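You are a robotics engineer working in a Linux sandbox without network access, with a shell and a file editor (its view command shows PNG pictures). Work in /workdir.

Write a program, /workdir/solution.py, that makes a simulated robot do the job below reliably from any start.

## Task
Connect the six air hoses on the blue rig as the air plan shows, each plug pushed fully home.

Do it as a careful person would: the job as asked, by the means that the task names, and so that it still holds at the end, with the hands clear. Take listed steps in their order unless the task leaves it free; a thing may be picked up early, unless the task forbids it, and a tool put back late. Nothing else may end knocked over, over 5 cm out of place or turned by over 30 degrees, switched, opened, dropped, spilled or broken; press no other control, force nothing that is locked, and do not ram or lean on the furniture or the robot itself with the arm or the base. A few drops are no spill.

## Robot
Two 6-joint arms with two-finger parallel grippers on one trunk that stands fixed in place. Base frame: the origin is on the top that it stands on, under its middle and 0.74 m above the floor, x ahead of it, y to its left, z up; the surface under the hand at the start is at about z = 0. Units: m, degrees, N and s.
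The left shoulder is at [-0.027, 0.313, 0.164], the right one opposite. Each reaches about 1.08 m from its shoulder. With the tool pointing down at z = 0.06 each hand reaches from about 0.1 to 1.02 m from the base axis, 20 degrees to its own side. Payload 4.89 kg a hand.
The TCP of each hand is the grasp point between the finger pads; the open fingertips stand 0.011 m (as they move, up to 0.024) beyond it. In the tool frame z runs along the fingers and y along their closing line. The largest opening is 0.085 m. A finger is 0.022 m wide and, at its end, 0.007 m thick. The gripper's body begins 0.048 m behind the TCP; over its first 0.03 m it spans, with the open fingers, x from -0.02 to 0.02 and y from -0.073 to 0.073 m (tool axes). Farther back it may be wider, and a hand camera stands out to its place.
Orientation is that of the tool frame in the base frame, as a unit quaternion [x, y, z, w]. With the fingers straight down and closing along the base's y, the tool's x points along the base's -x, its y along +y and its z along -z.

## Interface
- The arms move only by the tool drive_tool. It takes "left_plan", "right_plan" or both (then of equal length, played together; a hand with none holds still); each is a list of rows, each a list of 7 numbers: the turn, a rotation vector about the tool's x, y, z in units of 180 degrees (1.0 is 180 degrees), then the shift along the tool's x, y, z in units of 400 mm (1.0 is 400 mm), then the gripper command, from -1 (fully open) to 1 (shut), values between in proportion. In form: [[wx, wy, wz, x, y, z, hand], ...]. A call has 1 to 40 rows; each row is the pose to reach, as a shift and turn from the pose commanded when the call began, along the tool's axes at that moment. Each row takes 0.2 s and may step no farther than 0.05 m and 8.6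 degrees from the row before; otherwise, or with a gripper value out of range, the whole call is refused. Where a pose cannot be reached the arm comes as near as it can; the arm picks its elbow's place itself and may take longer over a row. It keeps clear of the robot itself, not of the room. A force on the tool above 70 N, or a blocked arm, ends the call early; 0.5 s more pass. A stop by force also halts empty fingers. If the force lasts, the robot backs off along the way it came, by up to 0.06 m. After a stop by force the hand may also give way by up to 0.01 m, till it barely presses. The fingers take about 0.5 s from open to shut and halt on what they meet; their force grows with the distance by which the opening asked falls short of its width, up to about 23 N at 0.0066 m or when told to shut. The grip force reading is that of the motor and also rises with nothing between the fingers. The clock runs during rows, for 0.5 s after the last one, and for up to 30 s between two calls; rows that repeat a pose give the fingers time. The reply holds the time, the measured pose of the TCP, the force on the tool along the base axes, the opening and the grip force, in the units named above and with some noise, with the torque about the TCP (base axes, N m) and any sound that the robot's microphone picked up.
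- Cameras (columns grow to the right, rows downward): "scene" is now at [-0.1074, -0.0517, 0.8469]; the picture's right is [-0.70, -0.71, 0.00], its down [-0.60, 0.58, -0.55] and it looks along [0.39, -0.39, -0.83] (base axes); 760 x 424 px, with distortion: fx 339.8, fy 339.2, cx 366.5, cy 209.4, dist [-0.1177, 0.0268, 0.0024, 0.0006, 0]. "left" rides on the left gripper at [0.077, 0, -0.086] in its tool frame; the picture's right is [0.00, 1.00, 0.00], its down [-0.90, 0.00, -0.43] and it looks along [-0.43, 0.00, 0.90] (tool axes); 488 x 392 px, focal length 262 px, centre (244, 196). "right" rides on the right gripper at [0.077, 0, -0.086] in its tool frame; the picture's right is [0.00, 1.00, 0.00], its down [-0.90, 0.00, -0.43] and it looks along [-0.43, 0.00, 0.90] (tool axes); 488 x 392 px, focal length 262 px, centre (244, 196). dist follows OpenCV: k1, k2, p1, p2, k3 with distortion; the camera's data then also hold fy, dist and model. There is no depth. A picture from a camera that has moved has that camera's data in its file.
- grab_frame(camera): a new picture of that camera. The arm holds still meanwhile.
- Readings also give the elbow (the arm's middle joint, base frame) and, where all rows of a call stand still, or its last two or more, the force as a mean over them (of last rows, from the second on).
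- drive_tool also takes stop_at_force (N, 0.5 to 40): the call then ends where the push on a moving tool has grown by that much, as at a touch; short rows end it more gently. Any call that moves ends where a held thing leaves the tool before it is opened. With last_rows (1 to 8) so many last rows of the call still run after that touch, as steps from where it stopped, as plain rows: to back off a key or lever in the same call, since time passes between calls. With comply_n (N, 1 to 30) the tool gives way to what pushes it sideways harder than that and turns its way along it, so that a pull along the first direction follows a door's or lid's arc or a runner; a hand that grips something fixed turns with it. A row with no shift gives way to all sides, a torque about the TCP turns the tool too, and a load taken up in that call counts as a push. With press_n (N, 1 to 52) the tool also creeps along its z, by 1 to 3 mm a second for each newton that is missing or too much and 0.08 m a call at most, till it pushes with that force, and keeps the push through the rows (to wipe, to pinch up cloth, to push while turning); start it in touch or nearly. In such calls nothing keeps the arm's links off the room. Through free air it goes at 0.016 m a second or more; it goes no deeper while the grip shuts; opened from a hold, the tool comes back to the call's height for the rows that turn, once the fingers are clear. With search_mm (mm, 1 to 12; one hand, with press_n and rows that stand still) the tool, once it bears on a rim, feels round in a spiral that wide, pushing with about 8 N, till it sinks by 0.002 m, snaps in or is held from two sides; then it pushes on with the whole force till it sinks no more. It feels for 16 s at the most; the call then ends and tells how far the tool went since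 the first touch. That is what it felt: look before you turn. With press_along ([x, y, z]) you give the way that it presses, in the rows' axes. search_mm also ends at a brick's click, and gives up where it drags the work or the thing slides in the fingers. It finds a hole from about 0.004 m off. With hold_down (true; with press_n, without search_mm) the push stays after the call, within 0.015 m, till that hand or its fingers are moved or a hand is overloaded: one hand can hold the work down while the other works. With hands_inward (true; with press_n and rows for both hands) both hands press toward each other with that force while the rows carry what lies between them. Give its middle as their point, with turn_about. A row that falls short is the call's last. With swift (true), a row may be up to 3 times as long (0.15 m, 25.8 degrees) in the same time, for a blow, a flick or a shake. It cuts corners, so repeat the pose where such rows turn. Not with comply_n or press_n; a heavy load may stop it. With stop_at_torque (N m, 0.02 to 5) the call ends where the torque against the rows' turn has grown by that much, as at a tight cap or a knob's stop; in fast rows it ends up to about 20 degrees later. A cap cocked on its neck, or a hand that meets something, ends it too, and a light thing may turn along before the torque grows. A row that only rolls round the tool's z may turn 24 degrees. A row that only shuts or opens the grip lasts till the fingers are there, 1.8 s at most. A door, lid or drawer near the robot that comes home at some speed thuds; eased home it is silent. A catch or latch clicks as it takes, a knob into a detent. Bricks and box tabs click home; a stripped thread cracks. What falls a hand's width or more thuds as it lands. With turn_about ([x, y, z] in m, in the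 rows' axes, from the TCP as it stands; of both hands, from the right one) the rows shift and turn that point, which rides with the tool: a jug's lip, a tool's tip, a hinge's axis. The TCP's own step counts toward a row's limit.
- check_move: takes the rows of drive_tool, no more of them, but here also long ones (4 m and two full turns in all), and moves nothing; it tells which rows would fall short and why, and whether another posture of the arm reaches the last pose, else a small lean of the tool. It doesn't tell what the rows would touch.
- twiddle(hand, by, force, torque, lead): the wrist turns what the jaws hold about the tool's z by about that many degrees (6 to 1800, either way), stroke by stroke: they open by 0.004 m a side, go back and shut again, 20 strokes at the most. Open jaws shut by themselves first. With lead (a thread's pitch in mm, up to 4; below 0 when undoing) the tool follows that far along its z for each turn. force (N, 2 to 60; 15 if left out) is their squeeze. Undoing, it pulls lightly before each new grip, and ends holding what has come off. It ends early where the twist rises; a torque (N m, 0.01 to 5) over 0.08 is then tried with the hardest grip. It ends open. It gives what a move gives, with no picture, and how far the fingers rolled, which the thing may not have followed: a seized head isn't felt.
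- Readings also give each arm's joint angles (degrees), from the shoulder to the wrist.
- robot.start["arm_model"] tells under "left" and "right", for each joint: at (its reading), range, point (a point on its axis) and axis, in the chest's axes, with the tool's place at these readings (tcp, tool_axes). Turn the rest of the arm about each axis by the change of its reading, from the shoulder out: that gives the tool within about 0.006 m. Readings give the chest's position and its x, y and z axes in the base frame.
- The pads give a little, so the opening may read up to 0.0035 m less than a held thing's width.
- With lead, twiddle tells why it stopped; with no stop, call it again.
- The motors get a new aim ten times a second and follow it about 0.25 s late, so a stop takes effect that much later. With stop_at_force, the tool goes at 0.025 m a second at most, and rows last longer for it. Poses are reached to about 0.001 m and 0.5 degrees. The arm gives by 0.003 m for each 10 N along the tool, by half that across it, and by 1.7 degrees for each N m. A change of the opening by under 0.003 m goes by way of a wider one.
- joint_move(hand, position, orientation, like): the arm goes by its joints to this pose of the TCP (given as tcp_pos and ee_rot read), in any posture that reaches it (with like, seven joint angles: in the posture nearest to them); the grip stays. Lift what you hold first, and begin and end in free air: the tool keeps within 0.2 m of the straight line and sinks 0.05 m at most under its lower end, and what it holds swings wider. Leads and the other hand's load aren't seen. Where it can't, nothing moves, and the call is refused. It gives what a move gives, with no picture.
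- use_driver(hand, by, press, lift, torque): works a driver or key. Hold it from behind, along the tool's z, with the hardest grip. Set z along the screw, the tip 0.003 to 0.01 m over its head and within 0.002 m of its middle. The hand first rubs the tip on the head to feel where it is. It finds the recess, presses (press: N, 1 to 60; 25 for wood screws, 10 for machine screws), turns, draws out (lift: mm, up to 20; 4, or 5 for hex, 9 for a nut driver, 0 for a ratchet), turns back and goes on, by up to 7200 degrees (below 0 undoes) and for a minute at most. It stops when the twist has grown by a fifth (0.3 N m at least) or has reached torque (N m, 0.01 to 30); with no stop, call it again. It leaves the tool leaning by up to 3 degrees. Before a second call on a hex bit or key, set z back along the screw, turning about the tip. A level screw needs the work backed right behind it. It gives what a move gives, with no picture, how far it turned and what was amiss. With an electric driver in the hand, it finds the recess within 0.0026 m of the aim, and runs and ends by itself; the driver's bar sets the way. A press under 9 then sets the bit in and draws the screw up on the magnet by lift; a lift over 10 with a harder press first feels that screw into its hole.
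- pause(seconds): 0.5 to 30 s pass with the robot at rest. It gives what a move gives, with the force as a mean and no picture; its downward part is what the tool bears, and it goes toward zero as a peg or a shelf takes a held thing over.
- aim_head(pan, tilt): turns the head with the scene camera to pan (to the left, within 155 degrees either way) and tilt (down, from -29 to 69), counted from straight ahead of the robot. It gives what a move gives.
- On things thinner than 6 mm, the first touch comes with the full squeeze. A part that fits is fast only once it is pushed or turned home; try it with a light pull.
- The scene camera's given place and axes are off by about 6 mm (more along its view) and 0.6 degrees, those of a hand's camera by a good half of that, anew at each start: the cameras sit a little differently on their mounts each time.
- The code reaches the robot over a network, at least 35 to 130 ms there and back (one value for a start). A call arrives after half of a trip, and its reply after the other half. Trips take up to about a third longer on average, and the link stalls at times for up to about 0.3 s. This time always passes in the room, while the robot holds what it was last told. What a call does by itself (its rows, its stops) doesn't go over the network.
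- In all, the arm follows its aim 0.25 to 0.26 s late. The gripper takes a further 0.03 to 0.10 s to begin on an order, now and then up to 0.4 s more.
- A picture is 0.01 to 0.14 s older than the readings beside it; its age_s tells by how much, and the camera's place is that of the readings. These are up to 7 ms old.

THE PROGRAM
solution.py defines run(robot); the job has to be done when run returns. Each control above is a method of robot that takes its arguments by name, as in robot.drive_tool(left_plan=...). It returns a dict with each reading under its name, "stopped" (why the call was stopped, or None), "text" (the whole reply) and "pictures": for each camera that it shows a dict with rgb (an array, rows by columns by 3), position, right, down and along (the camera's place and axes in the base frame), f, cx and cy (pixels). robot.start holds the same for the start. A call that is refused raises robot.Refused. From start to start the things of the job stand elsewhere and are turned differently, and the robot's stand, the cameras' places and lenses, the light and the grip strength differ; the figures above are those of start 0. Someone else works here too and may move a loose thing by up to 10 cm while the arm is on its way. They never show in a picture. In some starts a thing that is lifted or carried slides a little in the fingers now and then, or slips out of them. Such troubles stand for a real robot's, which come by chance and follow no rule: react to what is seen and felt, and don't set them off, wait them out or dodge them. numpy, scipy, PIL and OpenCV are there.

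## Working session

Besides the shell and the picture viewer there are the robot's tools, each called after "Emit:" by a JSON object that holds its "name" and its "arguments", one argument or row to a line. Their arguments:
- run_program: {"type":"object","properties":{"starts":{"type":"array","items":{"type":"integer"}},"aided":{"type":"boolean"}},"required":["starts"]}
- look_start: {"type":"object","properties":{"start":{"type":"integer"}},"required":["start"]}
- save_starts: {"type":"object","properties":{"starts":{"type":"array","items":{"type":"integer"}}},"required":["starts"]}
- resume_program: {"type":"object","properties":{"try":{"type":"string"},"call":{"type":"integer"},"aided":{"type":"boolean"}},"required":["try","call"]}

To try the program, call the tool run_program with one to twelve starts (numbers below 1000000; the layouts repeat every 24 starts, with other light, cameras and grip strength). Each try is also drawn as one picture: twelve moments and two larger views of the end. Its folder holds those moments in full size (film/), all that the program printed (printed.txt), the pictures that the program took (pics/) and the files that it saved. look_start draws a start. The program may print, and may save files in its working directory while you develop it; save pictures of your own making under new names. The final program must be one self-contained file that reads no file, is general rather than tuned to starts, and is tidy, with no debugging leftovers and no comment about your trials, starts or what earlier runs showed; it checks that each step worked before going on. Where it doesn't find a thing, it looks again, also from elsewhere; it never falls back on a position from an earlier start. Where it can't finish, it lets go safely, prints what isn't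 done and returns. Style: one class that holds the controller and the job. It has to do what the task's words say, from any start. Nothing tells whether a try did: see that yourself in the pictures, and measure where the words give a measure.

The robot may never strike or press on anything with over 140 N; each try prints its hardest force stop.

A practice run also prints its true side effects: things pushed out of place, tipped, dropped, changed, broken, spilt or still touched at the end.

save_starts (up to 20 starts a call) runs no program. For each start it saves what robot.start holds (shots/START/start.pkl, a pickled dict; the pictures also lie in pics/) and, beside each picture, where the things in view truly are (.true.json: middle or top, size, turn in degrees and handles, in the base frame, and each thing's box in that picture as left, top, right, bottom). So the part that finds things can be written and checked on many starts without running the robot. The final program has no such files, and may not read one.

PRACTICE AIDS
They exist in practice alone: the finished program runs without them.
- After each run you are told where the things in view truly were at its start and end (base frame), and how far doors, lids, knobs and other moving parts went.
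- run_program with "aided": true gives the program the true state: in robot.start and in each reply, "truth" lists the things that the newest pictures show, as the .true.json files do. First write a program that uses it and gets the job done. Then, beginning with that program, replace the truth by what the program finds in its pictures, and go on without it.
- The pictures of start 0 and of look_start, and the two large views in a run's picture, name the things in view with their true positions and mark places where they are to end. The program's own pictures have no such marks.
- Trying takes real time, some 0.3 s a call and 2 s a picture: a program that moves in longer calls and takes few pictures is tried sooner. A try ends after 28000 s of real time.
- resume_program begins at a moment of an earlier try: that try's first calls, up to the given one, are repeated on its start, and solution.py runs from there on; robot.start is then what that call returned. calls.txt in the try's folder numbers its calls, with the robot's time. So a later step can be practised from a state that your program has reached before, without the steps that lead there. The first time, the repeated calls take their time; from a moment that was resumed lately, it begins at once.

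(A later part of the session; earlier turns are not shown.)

```bash
cd /workdir && sed -n 1,262p src/b_motion.py
```

```text
class HoseJob:
    def __init__(self, robot):
        self.robot, self.state = robot, robot.start
        self.aim = {hand: self.pose(hand) for hand in HANDS}
        self.gap = {hand: FULL_GAP for hand in HANDS}
        self.mount = {camera: np.zeros(6) for camera in HANDS + ("scene",)}
        self.white = {camera: np.ones(3, np.float32) for camera in HANDS + ("scene",)}
        self.rig = None
        self.card = None
        self.rig_fit = {}
        self.refused = {hand: [] for hand in HANDS}
        self.parking = {}
        self.seated = {}
        self.hoses = {}
        self.loose = {}
        self.lying = {}
        self.fallen = {}
        self.held = {}
        self.fitter = None
        self.twist = 0.0
        self.missed = []
        self.mistaken = []
        self.blocked = []
        self.plans = {}
        self.failures = dict.fromkeys(PLAN, 0)
        self.overview = []
        self.working = None
        self.rng = np.random.default_rng(0)

    # ------------------------------------------------------------------ the room

    def pose(self, hand):
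        return np.array(self.state[hand + "_tcp_pos"]), Rotation.from_quat(self.state[hand + "_ee_rot"]).as_matrix()

    def joints(self, hand):
        return inverse(hand, *self.aim[hand])

    def port(self, name, hand=None):
        """Where a port is, as measured with this hand's camera."""
        if hand not in self.rig_fit:
            return self.rig + PORTS[name]
        fit = self.rig_fit[hand]
        return fit[:3] + Rotation.from_rotvec(fit[3:]).apply(PORTS[name])

    def opening(self, hand):
        return max(self.gap[hand], WIDTHS["sleeve"])

    def body(self, hand):
        """An arm as it stands, as rows of x, y, z, radius."""
        _, centres, radius = arm_spheres(hand, self.joints(hand), self.opening(hand))
        return np.column_stack([centres, radius])

    def feet(self):
        """The feet of the mast and the arms, as rows of x, y, z, radius."""
        return np.vstack([MAST[:2]] + [self.body(hand)[:1] * [1, 1, 0, 1.5] for hand in HANDS])

    def seated_plugs(self, hand):
        """The plugs that are home, as rows of x, y, z, radius."""
        return np.reshape([(*self.port(name, hand) + UP * z, radius) for name in self.seated
                           for z, radius in ((0.007, 0.0075), (0.017, 0.0075), (0.028, 0.0055))], (-1, 4))

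    def hose_points(self, but=None):
        """The room that the hoses off the table and their free plugs may take up, as rows of x, y, z, radius."""
        sway = np.sin(np.linspace(0, np.pi, 31))
        hoses = [np.column_stack([hose, 0.003 + sway * (0.015 if self.connected(colour) else 0.04)])
                 for colour, hose in self.hoses.items() if colour != but]
        return np.vstack([MAST[:0]] + hoses + [(*plug.middle, plug.doubt) for colour, plug in self.loose.items() if colour != but])

    def off_rig(self, points):
        return np.min([box_distance(points - self.rig, box) for box in RIG_BOXES], 0)

    def off_card(self, points, depth=1.0):
        """The distance from the card's face and what lies up to this depth behind it."""
        box = self.card.box
        return CARD_SLOPE[2] * box_distance((points - self.card.place) @ self.card.to_box, (box[0], depth, *box[2:]))

    def sight_range(self, eye, sight):
        """How far these lines of sight go before they meet the rig or the card."""
        card = box_range((eye - self.card.place) @ self.card.to_box, sight @ self.card.to_box, [self.card.box])
        return np.minimum(box_range(eye - self.rig, sight, RIG_BOXES), card)

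    def margins(self, hand, q, gap=None, room=0.0, other=None, but=None):
        """The arm's free distance from each kind of obstacle, in columns.

        With room, further columns ask for that much more, also from the hoses but one.
        The other arm is taken as it stands unless its joint angles are given.
        """
        flat, gap = np.reshape(q, (-1, 6)), gap or self.opening(hand)
        other = self.joints(OTHER[hand]) if other is None else other
        out = np.full((len(flat), 16), -1.0)
        valid = np.flatnonzero(np.all((flat >= JOINT_LOW) & (flat <= JOINT_HIGH), -1))
        for rows in np.array_split(valid, len(valid) // 400 + 1) if len(valid) else []:
            part, p, r = arm_spheres(hand, flat[rows], gap)
            rel, moving, outer, links = p - self.rig, part > 0, part > 2, r + np.where(part < 4, 0.012, 0.0)
            squares, inner = np.einsum("...i,...i", p, p), part < 3
            own = squares[:, None, outer] + squares[:, inner, None] - 2 * p[:, inner] @ p[:, outer].transpose(0, 2, 1)
            own = np.sqrt(np.abs(own)) - r[inner, None]
            refused = np.reshape(self.refused[hand] + [np.full(6, 9.0)], (-1, 6))
            arm = arms_apart(hand, flat[rows], gap, other[rows] if other.ndim > 1 else other, self.opening(OTHER[hand]))
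            table, rig, mast, *rest, hoses = [m.min(-1) for m in (
                (p[..., 2] - links - 0.025 * (part < 4))[:, outer],
                self.off_rig(p[:, outer]) - (links + 0.005 * (part == 4))[outer],
                off_spheres(p, MAST) - r - np.where(part < 4, 0.03, 0.012),
                (np.minimum(0.366 - rel[..., 0], rel[..., 1] + 0.516) - r)[:, moving],
                (box_distance(rel, (-1.5, -0.495, -0.6, -0.12, 0.92)) - r)[:, moving],
                (self.off_card(p) - links)[:, moving],
                np.minimum(own[:, part[inner] < 2].min(1) - r[outer] - 0.035, posture_margin(flat[rows])[:, None]),
                (own[:, part[inner] == 2].min(1) - r[outer] - 0.025)[:, part[outer] > 3],
                0.2 * distances(flat[rows] * JOINT_WEIGHT, refused * JOINT_WEIGHT) - 0.025,
                off_spheres(p[:, outer], self.seated_plugs(hand)) - links[outer],
                off_spheres(p[:, outer], self.hose_points(but) if room else MAST[:0]) - r[outer])]
            out[rows] = np.column_stack([table, rig, mast, arm, *rest, table - room, rig - room, mast - room / 3,
                                         arm - room / 2, hoses - room])
        return out.reshape(np.shape(q)[:-1] + (16,))

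    def clearance(self, hand, q, **options):
        return self.margins(hand, q, **options).min(-1)

    # ------------------------------------------------------------------ moving

    def route(self, start, goal, scale, margins, turns=600):
        """Fine steps from start to goal with no margin below zero, by a tree from each end; None if none is found.

        A margin that is below zero at an end may be as low near that end.
        """
        ends = np.array([start, goal]) * scale
        slack = np.minimum(margins(ends / scale) - 0.002, 0)
        if slack.min() < -0.5:
            return None

        def edge(a, b):
            return np.linspace(a, b, int(np.abs(b - a).max() / 0.035) + 2)

        def free(steps):
            near = ramp(np.abs(steps[:, None] - ends).max(-1), 0.8, 0.25)
            return (margins(steps / scale) >= (near[..., None] * slack).min(1)).all(-1)

        path = list(ends) if free(edge(*ends)).all() else None
        trees = [[[ends[0]]], [[ends[1]]]]
        for turn in range(0 if path else turns):
            tree, far_tree = trees[turn % 2], trees[1 - turn % 2]
            target = ends[0] + (ends[1] - ends[0]) * self.rng.random() + self.rng.normal(size=len(start)) * (0.2 + turn / 300)
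            branch = min(tree, key=lambda nodes: np.linalg.norm(nodes[-1] - target))
            steps = edge(branch[-1], target)[:30]
            last = np.argmin(np.append(free(steps), False)) - 2
            if last < 1:
                continue
            tree.append(branch + [steps[last]])
            far = min(far_tree, key=lambda nodes: np.linalg.norm(nodes[-1] - steps[last]))
            if free(edge(steps[last], far[-1])).all():
                path = (tree[-1] + far[::-1])[::-1 if turn % 2 else 1]
                for _ in range(40):
                    s, t = np.sort(self.rng.uniform(0, len(path) - 1, 2))
                    a, b = [path[int(u)] + u % 1 * (path[int(u) + 1] - path[int(u)]) for u in (s, t)]
                    if int(s) < int(t) and free(edge(a, b)).all():
                        path = path[:int(s) + 1] + [a, b] + path[int(t) + 1:]
                break
        return path and np.concatenate([edge(a, b)[1:] for a, b in zip(path, path[1:])]) / scale

    def drive(self, poses, **options):
        """Sends rows of tool poses for one hand or both as one call. Returns whether the call ran to its end."""
        plans = {}
        for hand, (points, rots) in poses.items():
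            p0, r0 = self.aim[hand]
            grip = np.full(len(points), np.clip(1 - 2 * self.gap[hand] / FULL_GAP, -1, 1))
            turns = Rotation.from_matrix(r0.T @ rots).as_rotvec() / np.pi
            plans[hand + "_plan"] = np.column_stack([turns, (points - p0) @ r0 / 0.4, grip]).tolist()
        self.state = self.robot.drive_tool(**plans, **options)
        short = dict(re.findall(r"(left|right) hand out of reach.*?row (\d+)", self.state["text"]))
        for hand, (points, rots) in poses.items():
            if hand in short:
                row = min(int(short[hand]), len(points) - 1)
                self.refused[hand].append(np.nan_to_num(inverse(hand, points[row], rots[row])))
            self.aim[hand] = self.pose(hand)
        whole = not short and not self.state["stopped"]
        for hand in poses:
            self.keep_posture(hand)
        return whole

    def keep_posture(self, hand):
        """Brings an arm back to the elbow-up posture if it has swung into another."""
        q = np.degrees(self.joints(hand))
        if np.abs(np.delete(self.state[hand + "_joint angles"], 2) - q)[:3].max() > 15:
            self.state = self.robot.joint_move(hand=hand, position=self.state[hand + "_tcp_pos"],
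                                               orientation=self.state[hand + "_ee_rot"], like=np.insert(q, 2, 0).tolist())
            self.aim[hand] = self.pose(hand)

    def follow(self, steps, speed=1.0):
        """Drives one hand or both through fine steps of joint angles; by feel with a hose in hand or near one."""
        steps = {hand: np.vstack([self.joints(hand), q]) for hand, q in steps.items()}
        spans = 1e-9
        for hand, q in steps.items():
            points, rots = forward(hand, q)
            turns = Rotation.from_matrix(rots[:-1].transpose(0, 2, 1) @ rots[1:]).magnitude()
            spans = np.maximum(spans, np.maximum(np.linalg.norm(np.diff(points, axis=0), axis=1) / 0.04, turns / 0.14))
        marks = np.append(0, np.cumsum(spans / speed))
        at = np.append(np.linspace(0, marks[-1], int(marks[-1]) + 2)[1:], marks[-1])
        rows = {hand: make_interp_spline(marks, q, 1)(at) for hand, q in steps.items()}
        near = np.any([(self.margins(hand, q, room=0.03)[:, -1] < 0) | (hand in self.held) for hand, q in rows.items()], 0)
        near = minimum_filter1d(maximum_filter1d(near, 7, mode="nearest"), 5, mode="nearest")
        cuts = np.r_[0, np.flatnonzero(np.diff(near)) + 1, len(at)]
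        return all(self.drive({hand: forward(hand, q[k:min(k + 40, end)]) for hand, q in rows.items()},
                              **({"stop_at_force": 10} if near[k] else {}))
                   for start, end in zip(cuts, cuts[1:]) for k in range(start, end, 40))

    def way_out(self, hand, q, room):
        """Steps that draw the hand back along its fingers till it has this much room, as far as that helps."""
        p, rot = forward(hand, q)
        steps = inverse(hand, p - np.arange(0, 0.13, 0.01)[:, None] * rot[:, 2], rot[None])
        margins = self.margins(hand, steps, room=room)
        useful = (margins[:-1].min(-1) < 0) & (margins[1:] > np.minimum(margins[:-1] - 0.001, 0.002)).all(-1)
        useful &= np.abs(np.diff(steps, axis=0)).max(-1) < 0.3
        return np.vstack([q, steps[1:np.argmin(np.append(useful, False)) + 1]])

    def go(self, hand, goal, room=0.03):
        """Takes the empty hand to these joint angles on a path that keeps clear of everything."""
        for _ in range(4):
            leave, arrive = self.way_out(hand, self.joints(hand), room), self.way_out(hand, goal, room)[::-1]
            routes = (self.route(leave[-1], arrive[0], JOINT_WEIGHT, lambda q: self.margins(hand, q, room=room * share), turns)
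                      for share, turns in ((1, 200), (0.5, 300), (0.1, 600)))
            steps = next((steps for steps in routes if steps is not None), None)
            if steps is None:
                break
            if self.follow({hand: np.vstack([leave, steps, arrive])}):
                return
            if self.state["stopped"]:
                self.withdraw(hand)
        raise Failed("no free way for the %s arm" % hand)

    def open_lengths(self, hand, points):
        """For rows of places that begin where the hand is: its joint angles, and how many places it can go through."""
        q = inverse(hand, points, self.aim[hand][1][None])
        flat = q.reshape(-1, 6)
        steps = {name: flat if name == hand else np.tile(self.joints(name), (len(flat), 1)) for name in self.held}
        margins = (self.carry_margins(steps, 0) if hand in self.held else self.margins(hand, flat)).reshape(q.shape[:-1] + (-1,))
        free = (margins > np.minimum(margins[..., :1, :], 0) - 0.002).all(-1)
        free &= np.abs(np.diff(q, axis=-2, prepend=q[..., :1, :])).max(-1) < 0.25
        return q, np.maximum(np.cumprod(free, -1).sum(-1), 1)

    def shift(self, hand, way, **options):
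        """Moves a hand straight by this much, or as far as it can go."""
        points = self.aim[hand][0] + np.linspace(0, 1, int(np.linalg.norm(way) / 0.005) + 2)[:, None] * way
        return self.line(hand, points[self.open_lengths(hand, points)[1] - 1], step=0.01, **options)

    def give_way(self, hand):
        """Yields to what pulls on a hand. Returns the side of the hand, seen along its fingers, on which that acts."""
        z = self.aim[hand][1][:, 2]
        force, torque = (np.array(self.state[hand + name]) for name in ("_contact_force", "_wrist_torque"))
        if np.linalg.norm(force) < 2:
            return np.zeros(3)
        self.shift(hand, 0.02 * unit(force))
        side = cross(force, torque + 0.09 * cross(z, force)) / (force @ force) - 0.03 * unit(force)
        return unit(side - z * (side @ z))

    def withdraw(self, hand):
        """Takes a hand out from among the hoses; where one holds it, the hand steps aside and tries again.

        Returns whether the hand came free.
        """
        t, tried = np.linspace(0, 1, 13)[:, None], []
```

```bash
cd /workdir && cat src/c_plugs.py
```

```text
    # ------------------------------------------------------------------ finding plugs

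    def tint(self, view, colour):
        """How much each pixel looks like this colour, from 0 to 1."""
        if colour not in view.maps:
            rgb = cv2.GaussianBlur(view.rgb.astype(np.float32), (0, 0), 0.6) / self.white[view.camera]
            hue, saturation, value = cv2.split(cv2.cvtColor(rgb, cv2.COLOR_RGB2HSV))
            sheen = 1.5 / (value + 1) + 0.25 * ramp(np.abs(hue - TINTS["blue"][0]), 40, 20)
            if colour == "black":
                level = cv2.blur(cv2.morphologyEx(cv2.medianBlur(value, 5), cv2.MORPH_CLOSE, np.ones((35, 35))), (25, 25))
                level = np.maximum(level, 0.6 * np.median(value[view.clear > 0.5]))
                like = ramp(value / level, 0.8, 0.5) * ramp(saturation - sheen, 0.13, 0.06)
            elif colour == "blackest":
                darkest = cv2.erode(cv2.medianBlur(value, 5), cv2.getStructuringElement(cv2.MORPH_ELLIPSE, (17, 17)))
                like = self.tint(view, "black") * ramp(value / (darkest + 3), 1.9, 1.3)
            elif colour == "steel":
                like = ramp(saturation - sheen, 0.13, 0.07)
            else:
                off = np.radians(hue - TINTS[colour][0])
                like = ramp(saturation * np.cos(off) / TINTS[colour][1], 0.3, 0.8)
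                like *= ramp(saturation * np.abs(np.sin(off)), *((0.06, 0.025) if colour == "blue" else (0.16, 0.08)))
            view.maps[colour] = like.astype(np.float32)
        return view.maps[colour]

    def sleeve_votes(self, colour, views, points, blind):
        """How well a sleeve-sized blob with brass nearby shows at each point.

        A picture that doesn't see a point counts against it with the share given as blind.
        """
        votes, weights = 0, 0.05
        for view in views:
            pixels = project(view, points)
            seen = visible(view, points, colour)
            if seen.max() < 0.5:
                continue
            scale = view.lens[0, 0] / np.median((points[seen > 0.5] - view.pos) @ view.rot[2])
            mask = view.clear if colour == "black" else 1
            core, wide = (cv2.GaussianBlur(self.tint(view, name) * mask, (0, 0), scale * size)
                          for name, size in ((colour, 0.0035), (BESIDE[colour], 0.011)))
            reach = 2 * int(scale * 0.02) + 1
            brass = cv2.dilate(cv2.GaussianBlur(self.tint(view, "brass"), (0, 0), scale * 0.002), np.ones((reach, reach)))
            weight = min(scale / 600, 1.5) ** 2
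            votes = votes + weight * seen * sample((core - 0.7 * wide) * ramp(brass, -0.2, 0.5), pixels)
            weights = weights + weight * np.maximum(seen, blind)
        return votes / weights + np.zeros(len(points))

    def plug_scores(self, colour, views, shoulder, along, blind=0.0):
        """How well plugs at these poses fit the pictures, from 0 to 1."""
        sleeve = ((-0.0045, 0.0054), (0, 0.007), (0.0045, 0.0054), (-0.0105, 0), (0.0105, 0))
        spots = np.array([(t, *side) for side in sleeve for t in (-0.020, -0.012, -0.004)]
                         + [(t, 0, 0.0037) for t in (0.011, 0.018, 0.025)]
                         + [(-0.0285, -0.0015, 0.004), (-0.0285, 0.0015, 0.004), (-0.039, 0, 0.003)])
        total, weights = 0, 0.05
        for view in views:
            across = cross(along, unit(shoulder - view.pos))
            axes = np.stack([along, unit(across), cross(along, unit(across))], -2)
            points = shoulder[..., None, :] + spots @ axes
            pixels = project(view, points)
            like = sample(self.tint(view, colour), pixels)
            rows = like[..., :9].reshape(like.shape[:-1] + (3, 3)).mean(-1)
            stray = sample(self.tint(view, BESIDE[colour]), pixels[..., 9:18, :])
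            fill = 0.5 * rows.mean(-1) + 0.5 * np.minimum(rows[..., 0], rows[..., 2])
            brass = sample(self.tint(view, "brass"), pixels[..., 18:20, :]).mean(-1)
            clear = visible(view, points[..., [0, 1, 18, 15, 16, 17], :], colour)
            steel = sample(self.tint(view, "steel"), pixels[..., 15:18, :]) * (1 - 0.7 * stray[..., 6:])
            steel = (0.5 + (steel - 0.5) * clear[..., 3:]).mean(-1)
            score = (fill * (1 - 0.6 * stray[..., :6].mean(-1)) * ramp(brass, -0.25, 0.7) * ramp(steel, -0.7, 0.6)
                     * ramp(like[..., 20], -2, 0.5))
            seen = clear[..., :3].min(-1) * ramp(np.linalg.norm(across, axis=-1), 0, 0.7)
            weight = np.minimum(0.45 / np.linalg.norm(shoulder - view.pos, axis=-1), 1.5) ** 2
            total, weights = total + weight * seen * score, weights + weight * np.maximum(seen, blind)
        return total / weights

    @staticmethod
    def draw_plug(sight, eye, shoulder, along, blur):
        """Which share of each line of sight meets the plug's stem, sleeve, cone and first bit of hose."""
        cosine = sight @ along
        sine = np.sqrt(np.maximum(1 - cosine ** 2, 0.02))
        offset = shoulder - eye
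        aside = np.abs(sight @ cross(offset, along)) / sine
        place = (cosine * (sight @ offset) - offset @ along) / sine ** 2
        shares = []
        for start, end, radius in (STEM, SLEEVE, CONE, STUB):
            cap = np.abs(cosine) * np.sqrt(np.maximum(radius ** 2 - aside ** 2, 0))
            edges = (radius - aside, (place - start) * sine + cap, (end - place) * sine + cap)
            shares.append(np.prod([0.5 + 0.5 * np.tanh(edge / blur) for edge in edges], 0))
        rest = 1.0
        for k in (3, 2, 1, 0) if offset @ along > 0 else (0, 1, 2, 3):
            shares[k], rest = shares[k] * rest, rest * (1 - shares[k])
        return shares

    def fit_plug(self, colour, views, shoulder, along, prior):
        """Refines a plug's pose against the pictures; prior(shoulder, along) gives further errors to keep small."""
        for softness in (2.0, 0.9):
            patches = []
            for view in views:
                scale = view.lens[0, 0] / max((shoulder - view.pos) @ view.rot[2], 0.05)
                ends = np.clip(project(view, shoulder + np.outer([-0.028, 0.008], along)), -999, 999).round().astype(int)
                area = cv2.line(np.zeros(view.clear.shape, np.uint8), *map(tuple, ends.tolist()), 1, int(0.024 * scale) + 2)
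                distance = np.linalg.norm(shoulder - view.pos)
                free = view.clear > 0.9 if colour == "black" else view.to_robot > distance + 0.02
                v, u = np.nonzero(area * free * (view.range > distance - 0.03))
                keep = (u + v) % 2 == 0 if len(u) > 1200 else slice(None)
                u, v = u[keep], v[keep]
                if len(u) < 30:
                    continue
                sight, blur = rays(view, np.stack([u, v], -1)), softness / scale
                weight = 1 - self.draw_plug(sight, view.pos, shoulder + 0.001 * along, along, blur)[0] * (colour == "black")
                for name in [name for name in self.seated if self.seated[name] == colour]:
                    weight *= ramp(sum(self.draw_plug(sight, view.pos, self.port(name, view.camera), -UP, 0.001)), 0.2, 0.02)
                maps = [self.tint(view, name)[v, u] for name in (colour, BESIDE[colour], "brass")]
                patches.append((view.pos, sight, blur, weight, *maps))
            base, axes = shoulder, frame(along, np.roll(along, 1) + 0.3)

            def pose(x):
                return base + x[:3] * 0.001, unit(axes @ [x[3] * 0.03, x[4] * 0.03, 1])

            def errors(x):
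                out = [prior(*pose(x)), 0.02 * x]
                for eye, sight, blur, weight, like, stray, brass in patches:
                    _, sleeve, cone, stub = self.draw_plug(sight, eye, *pose(x), blur)
                    if colour == "yellow":
                        out += [weight * (sleeve + stub + cone - np.maximum(like, brass))]
                    else:
                        excess = (sleeve + stub) * (1 - like) - (1 - sleeve - stub) * stray
                        out += [weight * excess, 0.7 * weight * (cone - brass)]
                return np.concatenate(out)

            shoulder, along = pose(least_squares(errors, np.zeros(5), max_nfev=12, xtol=1e-2, ftol=1e-3).x)
        return shoulder, along

    @staticmethod
    def lying_prior(lying):
        return lambda shoulder, along: (shoulder[2] + along[2] * np.array([0, -0.024]) - 0.007) / (0.002 if lying else 1.0)

    def find_plugs(self, colour, views, centre, size, lying, count=6, pointing=-0.4 * UP):
        """The plugs of one colour that the pictures show in a box, best first.

        Those that don't lie flat may point any way but against the given one; the longer that is, the nearer to it.
        """
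        step = max(0.003, np.sqrt(size[0] * size[1]) / (110 if lying else 55))
        axes = [c + np.arange(-s, s + 1e-6, step) for c, s in zip(centre, size)]
        points = np.stack(np.meshgrid(*axes), -1).reshape(-1, 3)
        held = [(*self.held_pose(hold, self.joints(hand))[0], 0.024) for hand, hold in self.held.items()
                if hold.ready and not self.home(colour)]
        seated = np.vstack([self.seated_plugs(views[-1].camera)] + held)
        points = points[np.minimum(np.minimum(self.off_rig(points), points[:, 2]), off_spheres(points, seated)) > 0.003]
        blind = 0.0 if lying else 0.5
        votes = self.sleeve_votes(colour, views, points, blind)
        if lying:
            ways = heading(np.arange(0, 360, 10))
        else:
            height = np.linspace(-0.998, 0.998, 440)[:, None]
            ways = heading(137.508 * np.arange(440)) * np.sqrt(1 - height ** 2) + UP * height
            ways = ways[ways @ unit(pointing) > 1.5 * np.linalg.norm(pointing) - 1.2]
        shifts = np.array([0.006, 0.009, 0.012, 0.015, 0.018])[:, None, None]
        guesses = []
        for _ in range(3 * count):
            if votes.max() < 0.12:
                break
            middle = points[votes.argmax()]
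            votes[np.linalg.norm(points - middle, axis=1) < 0.011] = 0
            shoulders, alongs = np.broadcast_arrays(middle + shifts * ways, ways)
            scores = self.plug_scores(colour, views, shoulders, alongs, blind)
            k = np.unravel_index(scores.argmax(), scores.shape)
            guesses.append((scores[k], shoulders[k], alongs[k]))

        plugs = []
        for score, shoulder, along in sorted(guesses, key=lambda guess: -guess[0])[:count]:
            if score > 0.15:
                shoulder, along = self.fit_plug(colour, views, shoulder, along, self.lying_prior(lying))
                score = float(self.plug_scores(colour, views, shoulder, along, blind))
                plugs.append(plug_at(colour, *laid_flat(shoulder, along, 0.0025), score))
        plugs.sort(key=lambda plug: -plug.score)
        return [plug for k, plug in enumerate(plugs) if plug.score > 0.3 and off_spheres(plug.middle, seated) > 0.002
                and all(np.linalg.norm(plug.middle - other.middle) > 0.011 for other in plugs[:k])]

    def hose_evidence(self, colour, views, points, ways):
        """How well a thin line of this colour shows at these points and runs these ways, from 0 to 1."""
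        total, weights = 0, 0.05
        for view in views:
            across = 0.008 * unit(cross(ways, points - view.pos))
            middle, left, right = sample(self.tint(view, colour), project(view, [points, points + across, points - across]))
            weight = visible(view, points, colour) * np.minimum(0.45 / np.linalg.norm(points - view.pos, axis=-1), 1.2) ** 2
            total, weights = total + weight * np.sqrt(np.maximum(middle - 0.5 * (left + right), 0)), weights + weight
        return (total / weights) ** 2

    def trace(self, plug, twin, views):
        """Follows a hose through the pictures from one of its plugs, toward the other if that is known."""
        count = 39
        step = HOSE_LENGTH / count
        bends = np.array([(0, 0, 1)] + [UP + np.tan(bend) * way for bend, number in ((0.12, 4), (0.26, 8), (0.45, 12), (0.68, 12))
                                        for way in heading(np.arange(number) * 360 / number)])
        views = sorted(views, key=lambda view: -visible(view, plug.shoulder - np.outer([0, 0.08, 0.16], plug.along)).sum()
                       / np.linalg.norm(view.pos - plug.shoulder))[:4]
        lines, ways, scores = (plug.shoulder + CONE[0] * plug.along)[None, None], -plug.along[None], np.zeros(1)
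        for k in range(count):
            ways = unit(bends) @ frame(ways, UP + [1e-3, 0, 0]).transpose(0, 2, 1)
            points = lines[:, -1:] + step * ways
            points[..., 2] = np.maximum(points[..., 2], WIDTHS["hose"] / 2)
            ways = unit(points - lines[:, -1:])
            scores = scores[:, None] + self.hose_evidence(plug.colour, views, points, ways)
            scores -= (bends[:, :2] ** 2).sum(-1) + 0.12 * ramp(points[..., 2], 0.003, 0.012)
            if twin is not None:
                rest = np.linalg.norm(points - twin.shoulder - CONE[0] * twin.along, axis=-1)
                scores -= 20 * np.maximum(rest - (count - k) * step, 0)
            order = np.argsort(-scores, None)[:2500]
            cells = np.hstack([points.reshape(-1, 3)[order] // 0.003, ways.reshape(-1, 3)[order] // 0.25]) @ 31.0 ** np.arange(6)
            keep = np.unravel_index(order[np.sort(np.unique(cells, return_index=True)[1])[:400]], scores.shape)
            lines, ways, scores = np.hstack([lines[keep[0]], points[keep][:, None]]), ways[keep], scores[keep]
        return lines[0]
```

```bash
cd /workdir && cat src/d_plan.py
```

```text
    # ------------------------------------------------------------------ choosing a grasp

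    def arches(self, but=None, berth=0.007):
        """The hoses off the table but one, each as a hindrance."""
        stiffness = 1 + np.linspace(-1, 1, 31) ** 4
        return [hindrance(hose, stiffness * (1 if self.connected(colour) else 3), berth)
                for colour, hose in self.hoses.items() if colour != but]

    def strewn(self, plug):
        """The loose hoses round something that is to be gripped, as a hindrance."""
        points = np.vstack([np.zeros((0, 3))] + [hose.outline[::2] for hose in self.lying.values()])
        aside = np.linalg.norm(cross(points - plug.middle, plug.along), axis=1)
        distance = np.linalg.norm(points - plug.middle, axis=1)
        points = points[(distance < 0.18) & ((aside > 0.005) | (distance > 0.06))]
        return [hindrance(points, 3)] if len(points) else []

    @staticmethod
    def brushing(hand, q, hoses):
        """For rows of joint angles, a cost for how deeply the hand would push into these hoses."""
        part, centres, radius = arm_spheres(hand, q, GRASP_GAP)
        centres, reach = centres[..., part > 2, :], np.float32(radius[part > 2, None])
        camera = np.float32(1 + 0.7 * (arm_model(GRASP_GAP)[1][part > 2, 6:7] > 0.03))
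        depths = [((reach + hose.berth - distances(centres, hose.points)) * camera).max((-2, -3)) * hose.weight for hose in hoses]
        return 30 * sum(depth.max(-1, initial=0) for depth in depths)

    def pose_costs(self, hand, points, rots, hoses, other=None):
        """For rows of poses that the hand passes through: how tight they are; infinite where one isn't possible.

        The other arm counts as parked unless its joint angles are given.
        """
        q = inverse(hand, points, rots)
        fingertips = points[..., 2] + finger_reach(GRASP_GAP) * rots[..., 2, 2] - 0.012 * np.abs(rots[..., 2, 1])
        usable = ((q >= JOINT_LOW) & (q <= JOINT_HIGH)).all((-1, -2)) & (np.abs(np.diff(q, axis=-2)).max((-1, -2)) < 1)
        usable &= ((fingertips > 0) & (rots[..., 2, 2] < 0.3)).all(-1)
        q, out = q[usable], np.full(usable.shape, np.inf)
        if not usable.any():
            return out
        margins = self.margins(hand, q, GRASP_GAP, other=self.parking[OTHER[hand]] if other is None else other).min(-2)
        cost = 0.5 * ramp(margins[..., 2:9].min(-1), 0.025, 0) + 0.5 * ramp(np.abs(np.sin(q[..., 4])).min(-1), 0.55, 0.3)
        cost += 0.5 * ramp(np.minimum(q - JOINT_LOW, JOINT_HIGH - q).min((-1, -2)), 0.15, 0)
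        cost += 0.4 * ramp(margins[..., [1, 10]].min(-1), 0.004, 0)
        free = margins.min(-1) >= 0
        cost[free] += self.brushing(hand, q[free], hoses)
        out[usable] = np.where(free, cost, np.inf)
        return out

    def ground(self, points):
        """The height of the rig or the table under these points."""
        return np.max([box[4] * (box_distance((points - self.rig) * LEVEL - UP, box) < 0) for box in RIG_BOXES], 0)

    def grasps(self, hand, plug, part, hoses, other=None):
        """The ways in which a hand can go in to grip this part of a plug."""
        spot = plug.middle - 0.035 * (part == "hose") * plug.along
        height = spot[2] - self.ground(spot)
        depths = (0.012, 0.007) if height > 0.015 else (np.clip(height - 0.001, 0.002, 0.006),)
        grips = [(*grip_pose(part, *grip, depth), 0.3 * (depth < depths[0])) for grip in GRIPS[part] for depth in depths]
        at, axes, shallow = map(np.array, zip(*grips))
        frames = frame(plug.along, UP + [1e-3, 0, 0]) @ frame(UP, heading(np.arange(0, 360, 15)))
        way_in = at[:, None] - np.array([[0], [0.035], [LEAD_IN]]) * axes[:, None, :, 2]
        points, rots = plug.shoulder + way_in @ frames.transpose(0, 2, 1)[:, None], frames[:, None] @ axes
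        costs = self.pose_costs(hand, points, rots[:, :, None], hoses, other) + shallow
        q = inverse(hand, points[:, :, 0], rots)
        return [SimpleNamespace(cost=costs[i, k], hand=hand, plug=plug, part=part, frame=frames[i], at=at[k], axes=axes[k],
                                q=q[i, k], inward=plug.inward @ frames[i], ready=part != "hose", tried=False, unseen=0)
                for i, k in np.argwhere(np.isfinite(costs))]

    @remembered
    def fit_table(self, hold, port, second):
        """For each azimuth, the cost of pushing a plug held like this into a port, and the joint angles on the way."""
        home, upright, z = self.port(port, hold.hand), plug_frame(AZIMUTHS), hold.axes[:, 2]
        way = hold.at - np.vstack([np.outer(DESCENT, UP), RELEASE * z, RELEASE * z + 0.07 * unit(UP + z)])
        poses = home + way @ upright.transpose(0, 2, 1), (upright @ hold.axes)[:, None]
        hoses = self.arches(hold.plug.colour)
        hoses += [hindrance(hose_curve(self.port(twin_port(port)), -UP, home, -UP), 1.5)] * second
        costs = self.pose_costs(hold.hand, *poses, hoses) + 0.2 * abs(z[2] - 0.7)
        costs += sum(0.8 * ramp(heading(AZIMUTHS) @ side, 0.7, 1) for name, side in self.blocked if name == port)
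        return costs, np.nan_to_num(inverse(hold.hand, *poses))

    @remembered
    def fit_goals(self, hold, helper=None):
        """Where a hand can go to fit its plug, with a helper's hand waiting near.

        The columns are the cost, the plug's side that faces the hose's other port, the port, and each hand's joint angles.
        """
        hand, colour, rows = hold.hand, hold.plug.colour, []
        for port in self.free_ports(colour):
            costs, way = self.fit_table(hold, port, helper is None)
            usable = np.flatnonzero(costs < costs.min() + 2)
            facing = unit((self.port(twin_port(port)) - self.port(port)) * LEVEL) @ plug_frame(AZIMUTHS)
            if helper is None:
                rows += [(costs[k], facing[k], port, way[k, 0]) for k in usable]
            elif len(usable):
                later = min(np.sort(self.fit_table(usual_hold(hand, colour, "sleeve", grip), twin_port(port), True)[0])[:2].mean()
                            for grip in GRIPS["sleeve"])
                q, waiting = self.waiting_places(helper, port)
                bearings = unit((self.held_pose(helper, q)[0] - self.port(port)) * LEVEL)
                for k in usable[::len(usable) // 15 + 1] if len(q) and np.isfinite(later) else []:
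                    apart = arms_apart(hand, way[k, [0, -1], None], GRASP_GAP, q, GRASP_GAP).min(0)
                    total = costs[k] + later + waiting + ramp(apart, 0.05, 0) + ramp(bearings @ heading(AZIMUTHS[k]), 0.1, 0.9)
                    rows += [(total[i], facing[k], port, way[k, 0], q[i])
                             for i in np.argsort(total + 99 * (apart < 0.003))[:8] if apart[i] > 0.003]
        return [np.array(column) for column in zip(*rows)] or [np.zeros(0), np.zeros((0, 3))]

    def best_fit_goals(self, hold, *helper):
        """The best of those goals. A hose falls over where its bend is turned away from its other port."""
        costs, facing, *columns = self.fit_goals(hold, *helper)
        costs = costs + 0.7 * (hold.inward @ hold.inward - facing @ hold.inward)
        best = np.argsort(costs)[:100]
        return [column[best] for column in (costs, *columns)]

    def fitting_cost(self, hand, colour, hold=None):
        """The least cost of fitting the free plugs of a hose with this hand, the next of them with this hold."""
        helper = [] if self.home(colour) else [usual_hold(OTHER[hand], colour, "stem", (0, 1))]
        holds = [hold] if hold else [usual_hold(hand, colour, "sleeve", grip) for grip in GRIPS["sleeve"]]
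        return min(np.append(self.best_fit_goals(hold, *helper)[0], [9, 9])[:2].mean() for hold in holds)

    def clutter(self, option, views):
        """How much of other hoses and plugs shows where the fingers would come down."""
        tips = option.at[2] + finger_reach(GRASP_GAP) * option.axes[2, 2]
        beside = option.plug.shoulder + np.array([(-0.003, y, tips + z) for y in (-0.02, -0.016, -0.012, 0.012, 0.016, 0.02)
                                                  for z in np.arange(-0.015, 0.016, 0.003)]) @ option.frame.T
        shares = [np.max([sample(self.tint(view, colour), project(view, beside)) for colour in PLAN], 0).mean()
                  for view in views if visible(view, beside).mean() > 0.9]
        return min(shares, default=0.05)

    def misses(self, option):
        """How often a grasp like this one has failed."""
        return sum(old.hand == option.hand and np.linalg.norm(old.plug.middle - option.plug.middle) < 0.012
                   and old.frame[:, 0] @ option.frame[:, 0] > 0.8 for old in self.missed)

    def handles(self, hose):
        """Places along a lying hose, each as the plug that would be gripped there by its hose."""
        found = []
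        for k in range(3, len(hose.line) - 3, 2):
            point, along = hose.line[k], hose.ways[k] * (1 if 2 * k > len(hose.line) else -1)
            if point[2] < 0.009:
                point, along = point * LEVEL + WIDTHS["hose"] / 2 * UP, unit(along * LEVEL)
            tail = HOSE_LENGTH * max(k / len(hose.line), 1 - k / len(hose.line))
            if hose.seen[k] > 0.4:
                found.append(plug_at(hose.plugs[0].colour, point + 0.047 * along, along, 0.8 * hose.seen[k], tail=tail))
        return found

    def choose_pick(self, hands, colour, views):
        """The best way to pick up a hose, or the free end of one; it also settles which hand is to fit the plugs."""
        plugs = [self.loose[colour]] if colour in self.loose else self.lying[colour].plugs
        ideal = {hand: self.fitting_cost(hand, colour) for hand in self.rig_fit}
        for parts in (("sleeve", "stem"), ("sleeve", "stem", "hose")):
            options = []
            for hand, part in product(hands, parts):
                fitter = {"sleeve": hand, "stem": OTHER[hand], "hose": min(ideal, key=ideal.get)}[part]
                if ideal.get(fitter, 9) > min(ideal.values()) + 3:
                    continue
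                for plug in plugs + (self.handles(self.lying[colour]) if part == "hose" and colour in self.lying else []):
                    for option in self.grasps(hand, plug, part, self.arches() + self.strewn(plug)):
                        option.fitter, later = fitter, ideal[fitter] + {"sleeve": 1.7 * PASSING, "stem": 0.2, "hose": 2.2 * PASSING}[part]
                        if part == "sleeve":
                            option.ready = self.fitting_cost(hand, colour, option) < later
                            later = min(later, self.fitting_cost(hand, colour, option))
                        option.cost += later + self.stem_cost(option) + 1 - plug.score + 1.2 * self.misses(option)
                        options.append(option)
            options = sorted(options, key=lambda option: option.cost)[:30]
            for option in options if colour in self.lying else []:
                option.cost += 8 * self.clutter(option, views)
            options.sort(key=lambda option: option.cost)
            best = next((option for option in options if self.lifting(option, option.q) is not None), None)
            if best and best.cost < min(ideal.values()) + 2 * PASSING:
                break
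        return best

    @staticmethod
    def stem_cost(option):
        """How much a grip on the stem is in the way of the hand that is to take the sleeve."""
        return (option.part == "stem") * (0.3 * (option.axes[2, 0] < 0) + 0.5 * max(option.axes[2, 2], 0))

    def catches(self, hand, plug, other, twist):
        """The ways for the empty hand to take the plug that the other one offers at these joint angles, best first."""
        colour, giver = plug.colour, self.held[OTHER[hand]]
        hoses = self.arches(colour, 0.03) + [hindrance(self.hose_to(plug, other), 3)]
        options = self.grasps(hand, plug, "sleeve" if hand == self.fitter else "stem", hoses, other)
        for option in options:
            option.later = self.fitting_cost(hand, colour, option) if hand == self.fitter else 0
            option.cost += option.later + self.stem_cost(option) + self.misses(option)
            option.cost += 0.02 * np.abs(option.q - self.joints(hand)).max() ** 2
        options.sort(key=lambda option: option.cost)
        sides = [option.frame.tobytes() for option in options]
        options = [option for k, option in enumerate(options) if sides[:k].count(sides[k]) < 3 and option.later < 9][:30]
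        for option in options:
            starts = [(option, option.q)] + [(giver, other)] * (not self.home(colour))
            starts.sort(key=lambda start: start[0].hand != self.fitter)
            if starts[0][0].hand == self.fitter and all(hold.ready for hold, _ in starts):
                option.cost += min([entry[0] for entry in self.fittings(starts, twist, 8)], default=9) - option.later
        return sorted(options, key=lambda option: option.cost)

    # ------------------------------------------------------------------ choosing where to carry a plug

    def free_ports(self, colour):
        return [name for name in PLAN[colour] if name not in self.seated]

    def connected(self, colour):
        return not self.free_ports(colour)

    def home(self, colour):
        """The plugs of a hose that are home, each as its shoulder and axes."""
        return [(self.port(name), plug_frame(0)) for name in PLAN[colour] if name in self.seated]

    @staticmethod
    def held_pose(hold, q):
        """The shoulder and axes of a held plug at these joint angles."""
        p, rot = forward(hold.hand, q)
        axes = rot @ hold.axes.T
        return p - axes @ hold.at, axes

    def offered(self, hold, q):
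        """The plug that a hand offers to the other: the one it holds if the first is home, else the one that hangs."""
        (shoulder, axes), plug = self.held_pose(hold, q), hold.plug
        if self.home(plug.colour):
            return plug_at(plug.colour, shoulder, axes[:, 2], doubt=0.025, inward=axes @ hold.inward)
        shoulder, along = hanging_from(hold, shoulder, axes)
        return plug_at(plug.colour, shoulder, along, doubt=0.08, inward=side_toward(along, UP, 0.3))

    def hose_to(self, plug, q=None):
        """The curve of a hose from its plug that is home, or else is held at these joint angles, to this one."""
        ends = self.home(plug.colour) or [self.held_pose(hold, self.joints(hand) if q is None else q)
                                          for hand, hold in self.held.items()]
        return hose_curve(ends[0][0], ends[0][1][:, 2], plug.shoulder, plug.along)

    def strain(self, moves):
        """For holds with rows of joint angles along the first axis: the length of hose needed, and the twist gained."""
        ends = self.home(moves[0][0].plug.colour) + [self.held_pose(hold, q) for hold, q in moves]
        if len(ends) < 2:
            return np.zeros(moves[0][1].shape[:-1]), np.zeros(moves[0][1].shape[1:-1])
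        length, angle = hose_strain(*ends)
        return length + HOSE_LENGTH - min(hold.plug.tail for hold, _ in moves), wrap(np.diff(angle, axis=0)).sum(0)

    def move_costs(self, moves, twist, weight):
        """For holds with their joint angles and goals: the cost of going there straight, and the hose's twist then."""
        t = np.linspace(0, 1, 17).reshape((-1,) + (1,) * moves[0][2].ndim)
        length, gained = self.strain([(hold, q + t * (goals - q)) for hold, q, goals in moves])
        travel = sum(np.abs((goals - q) * JOINT_WEIGHT).max(-1) ** 2 for _, q, goals in moves)
        return 0.04 * travel + weight * (twist + gained) ** 2 + ramp(length.max(0), 0.28, 0.4), twist + gained

    def fittings(self, starts, twist, count):
        """From holds with their joint angles, the fitter's first: so many goals over a port, with that port; best first."""
        if not len(self.fit_goals(*[hold for hold, _ in starts])[0]):
            return []
        costs, ports, *goals = self.best_fit_goals(*[hold for hold, _ in starts])
        costs = costs + self.move_costs([(*start, goal) for start, goal in zip(starts, goals)], twist, 0.15)[0]
        best = np.argsort(costs)[:count]
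        if len(starts) == 2:
            own, other = [q + np.linspace(0.1, 0.9, 6)[:, None, None] * (goal[best] - q) for (_, q), goal in zip(starts, goals)]
            costs[best] += ramp(arms_apart(starts[0][0].hand, own, GRASP_GAP, other, GRASP_GAP), 0, -0.06).sum(0) / 3
        return [(costs[k], {hold.hand: goal[k] for (hold, _), goal in zip(starts, goals)}, str(ports[k]))
                for k in best[np.argsort(costs[best])]]

    def poises(self, hold, shoulders, frames, other=None):
        """Of these poses for a held plug, the possible ones: their joint angles and costs."""
        points, rots = shoulders + frames @ hold.at, frames @ hold.axes
        way = points[:, None] - np.array([[0], [LEAD_IN]]) * rots[:, None, :, 2]
        costs = self.pose_costs(hold.hand, way, rots[:, None], self.arches(hold.plug.colour, 0.02), other)
        q, costs = inverse(hold.hand, points, rots)[np.isfinite(costs)], costs[np.isfinite(costs)]
        solid, soft = self.load_margins(hold, q, False)
        return q[solid > 0.02], (costs + 1.5 * ramp(soft, 0.05, 0))[solid > 0.02]

    @remembered
    def waiting_places(self, hold, port):
        """Where a hand can hold its plug while the other plug of the hose goes down into a port."""
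        bearing, out, height, swing, pitch, roll = self.rng.uniform((0, 0.06, 0.13, -70, 0, 0), (360, 0.24, 0.3, 70, 100, 360),
                                                                    (9000, 6)).T
        shoulders = self.port(port) * LEVEL + out[:, None] * heading(bearing) + height[:, None] * UP
        frames = plug_frame(bearing + swing, pitch, roll)
        needed = [hose_strain((self.port(port) + rise * UP, plug_frame(0)), (shoulders, frames))[0] for rise in (0, DESCENT[0])]
        keep = np.max(needed, 0) < hold.plug.tail - 0.045
        q, costs = self.poises(hold, shoulders[keep], frames[keep])
        best = np.argsort(costs + self.rng.uniform(0, 0.5, len(q)))[:160]
        return q[best], costs[best]

    def showing_places(self, hold):
        """Where a hand can hold its plug so that the other one hangs in the open, best low over the bare table."""
        samples = self.rng.uniform((0.22, -0.35, 0.17, 0, 85, 0), (self.rig[0] + 0.2, 0.35, 0.4, 360, 150, 360), (6000, 6))
        tips, frames = samples[:, :3] - STEM[1] * UP, plug_frame(*samples[:, 3:].T)
        keep = np.min([self.off_rig(tips), self.off_card(tips), off_spheres(tips, self.hose_points(hold.plug.colour)),
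                       off_spheres(tips, MAST) - 0.08], 0) > 0.12
        q, costs = self.poises(hold, (samples[:, :3] - hanging_from(hold, 0, frames)[0])[keep], frames[keep])
        shoulders, frames = self.held_pose(hold, q)
        below = shoulders * LEVEL
        bare = np.min([self.off_rig(below), self.off_card(below), off_spheres(below, self.feet()), below[:, 1] - self.rig[1] + 0.45], 0)
        return q, costs + 0.6 * ramp(bare, 0.15, 0) + shoulders[:, 2] - 0.4 + 0.4 * (1 + frames[:, 2] @ hold.inward) ** 2

    def meetings(self, hold):
        """Goals for a hand at which the other one can take the plug that it offers, best first."""
        hand, seats = hold.hand, [name for name in PLAN[hold.plug.colour] if name in self.seated]
        q, costs = self.waiting_places(hold, *seats) if seats else self.showing_places(hold)
        travel, twists = self.move_costs([(hold, self.joints(hand), q)], self.twist, 0.03)
        costs, found = costs + travel, []
        for k in np.argsort(costs + self.rng.uniform(0, 0.6, len(q)))[:40]:
            options = self.catches(OTHER[hand], self.offered(hold, q[k]), q[k], twists[k])
            if options:
                found.append((costs[k] + np.mean([option.cost for option in options[:3]]) + 1 / len(options), {hand: q[k]}))
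            if len(found) == 16:
                break
        return sorted(found, key=lambda entry: entry[0])

    def partings(self, hold):
        """Goals for both hands at which this plug is held where it would hang from the other anyway, best first."""
        keeper, found = self.held[OTHER[hold.hand]], []
        q, costs = self.showing_places(keeper)
        costs = costs + 0.04 * np.abs((q - self.joints(keeper.hand)) * JOINT_WEIGHT).max(-1) ** 2
        for k in np.argsort(costs)[:16]:
            shoulder = hanging_from(keeper, *self.held_pose(keeper, q[k]))[0] + (0.015 + 0.7 * (keeper.plug.tail - hold.plug.tail)) * UP
            own, total = self.poises(hold, shoulder, plug_frame(*self.rng.uniform(0, (360, 45, 360), (150, 3)).T), q[k])
            if len(own):
                moves = [(hold, self.joints(hold.hand), own), (keeper, self.joints(keeper.hand), q[k, None])]
                total += costs[k] + self.move_costs(moves, self.twist, 0.05)[0]
                found.append((total.min(), {hold.hand: own[total.argmin()], keeper.hand: q[k]}))
        return sorted(found, key=lambda entry: entry[0])

    # ------------------------------------------------------------------ carrying

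    def load_margins(self, hold, q, hanging):
        """The free distance of a held plug, and of one that hangs from it, from solid things and from other hoses."""
        shoulder, axes = self.held_pose(hold, q)
        load, width = [shoulder + t * axes[..., 2] for t in (-0.01, 0.012, 0.028)], [0.008] * 3
        if hanging:
            far = hanging_from(hold, shoulder, axes)[0] - STEM[1] * UP
            load, width = load + [shoulder + t * (far - shoulder) for t in (0.5, 0.75, 1)], width + [0.04] * 3
        load = np.stack(load, -2)
        fixed = np.vstack([self.seated_plugs(hold.hand), MAST] + [self.body(hand)[:4] for hand in HANDS]
                          + [self.body(hand) for hand in HANDS if hand not in self.held])
        solid = np.min([self.off_rig(load), self.off_card(load), load[..., 2], off_spheres(load, fixed)], 0)
        return (solid - width).min(-1), (off_spheres(load, self.hose_points(hold.plug.colour)) - width).min(-1)

    def hose_margin(self, moves):
        """For holds with rows of joint angles: how far their hose is from winding round a hand."""
        plug = moves[0][0].plug
        ends = [(shoulder, axes[..., 2]) for shoulder, axes in self.home(plug.colour) + [self.held_pose(*move) for move in moves]]
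        ends += [hanging_from(moves[0][0], *self.held_pose(*moves[0]))]
        curve, margins = hose_curve(*ends[0], *ends[1])[:, 4:-4:2, None], []
        for hold, q in moves:
            part, centres, radius = arm_spheres(hold.hand, q, WIDTHS["sleeve"])
            margins += [(np.linalg.norm(curve - centres[:, None, part > 2], axis=-1) - radius[part > 2]).min((1, 2)),
                        -0.05 * (link_axes(q)[:, 5, 2] - 0.4)]
        return np.min(margins, 0)

    def carry_margins(self, steps, room):
        """The margins of the arms that hold a hose, of its plugs, and of its length, for rows of their joint angles."""
        moves = [(self.held[hand], q) for hand, q in steps.items()]
        hanging = len(self.free_ports(moves[0][0].plug.colour)) > len(moves)
        columns = [HOSE_LENGTH - 0.025 - self.strain(moves)[0], self.hose_margin(moves) if room else np.ones(len(moves[0][1]))]
        for hold, q in moves:
            solid, soft = self.load_margins(hold, q, hanging)
            columns += [self.margins(hold.hand, q, room=room, other=steps.get(OTHER[hold.hand]), but=hold.plug.colour),
                        solid, soft if room else solid]
        return np.column_stack(columns)

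    def lifting(self, hold, q):
        """Steps that raise a plug from these joint angles till it, or one that hangs from it, is clear; None if none do."""
        hand, (shoulder, _), (p, rot) = hold.hand, self.held_pose(hold, q), forward(hold.hand, q)
        outward = unit((p - self.body(hand)[0, :3]) * LEVEL)
        drifts = [heading(180) * 0.45] * int(self.off_card(shoulder) < 0.15) + [0 * outward, 0.2 * outward, -0.3 * outward]
        heights = (0.118, 0.105, shoulder[2] + 0.01) if self.home(hold.plug.colour) else (0.32, 0.22, 0.13, 0.05)
        for height, drift in product(heights, drifts):
            rise = height - shoulder[2]
            if rise < 0.009:
                return q[None]
            steps = inverse(hand, p + np.linspace(0.008 * UP, rise * (UP + drift), 20), rot[None])
            free = self.clearance(hand, steps, gap=WIDTHS["sleeve"], other=self.parking[OTHER[hand]])
            if free.min() > -0.002 and np.abs(np.diff(steps, axis=0)).max() < 0.5:
                return steps
        return None

    def plan_carry(self, entries):
        """The first of these goals to which there is a way that doesn't wind the hose up, and the steps of that way."""
        for room, turns, count in ((0.015, 120, 3), (0.003, 200, 5), (0.0, 300, 8)):
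            for entry in entries[:count]:
                hands = list(entry[1])

                def parted(q):
                    return {hand: q[:, 6 * k:6 * k + 6] for k, hand in enumerate(hands)}

                start, goal = np.concatenate([self.joints(hand) for hand in hands]), np.concatenate(list(entry[1].values()))
                steps = self.route(start, goal, np.tile(JOINT_WEIGHT, len(hands)), lambda q: self.carry_margins(parted(q), room), turns)
                if steps is not None:
                    twist = self.twist + self.strain([(self.held[hand], q) for hand, q in parted(steps).items()])[1]
                    if abs(twist) < max(4.2, abs(self.twist)) or not room:
                        return entry, parted(steps), twist
        raise Failed("no way to carry the hose on")
```

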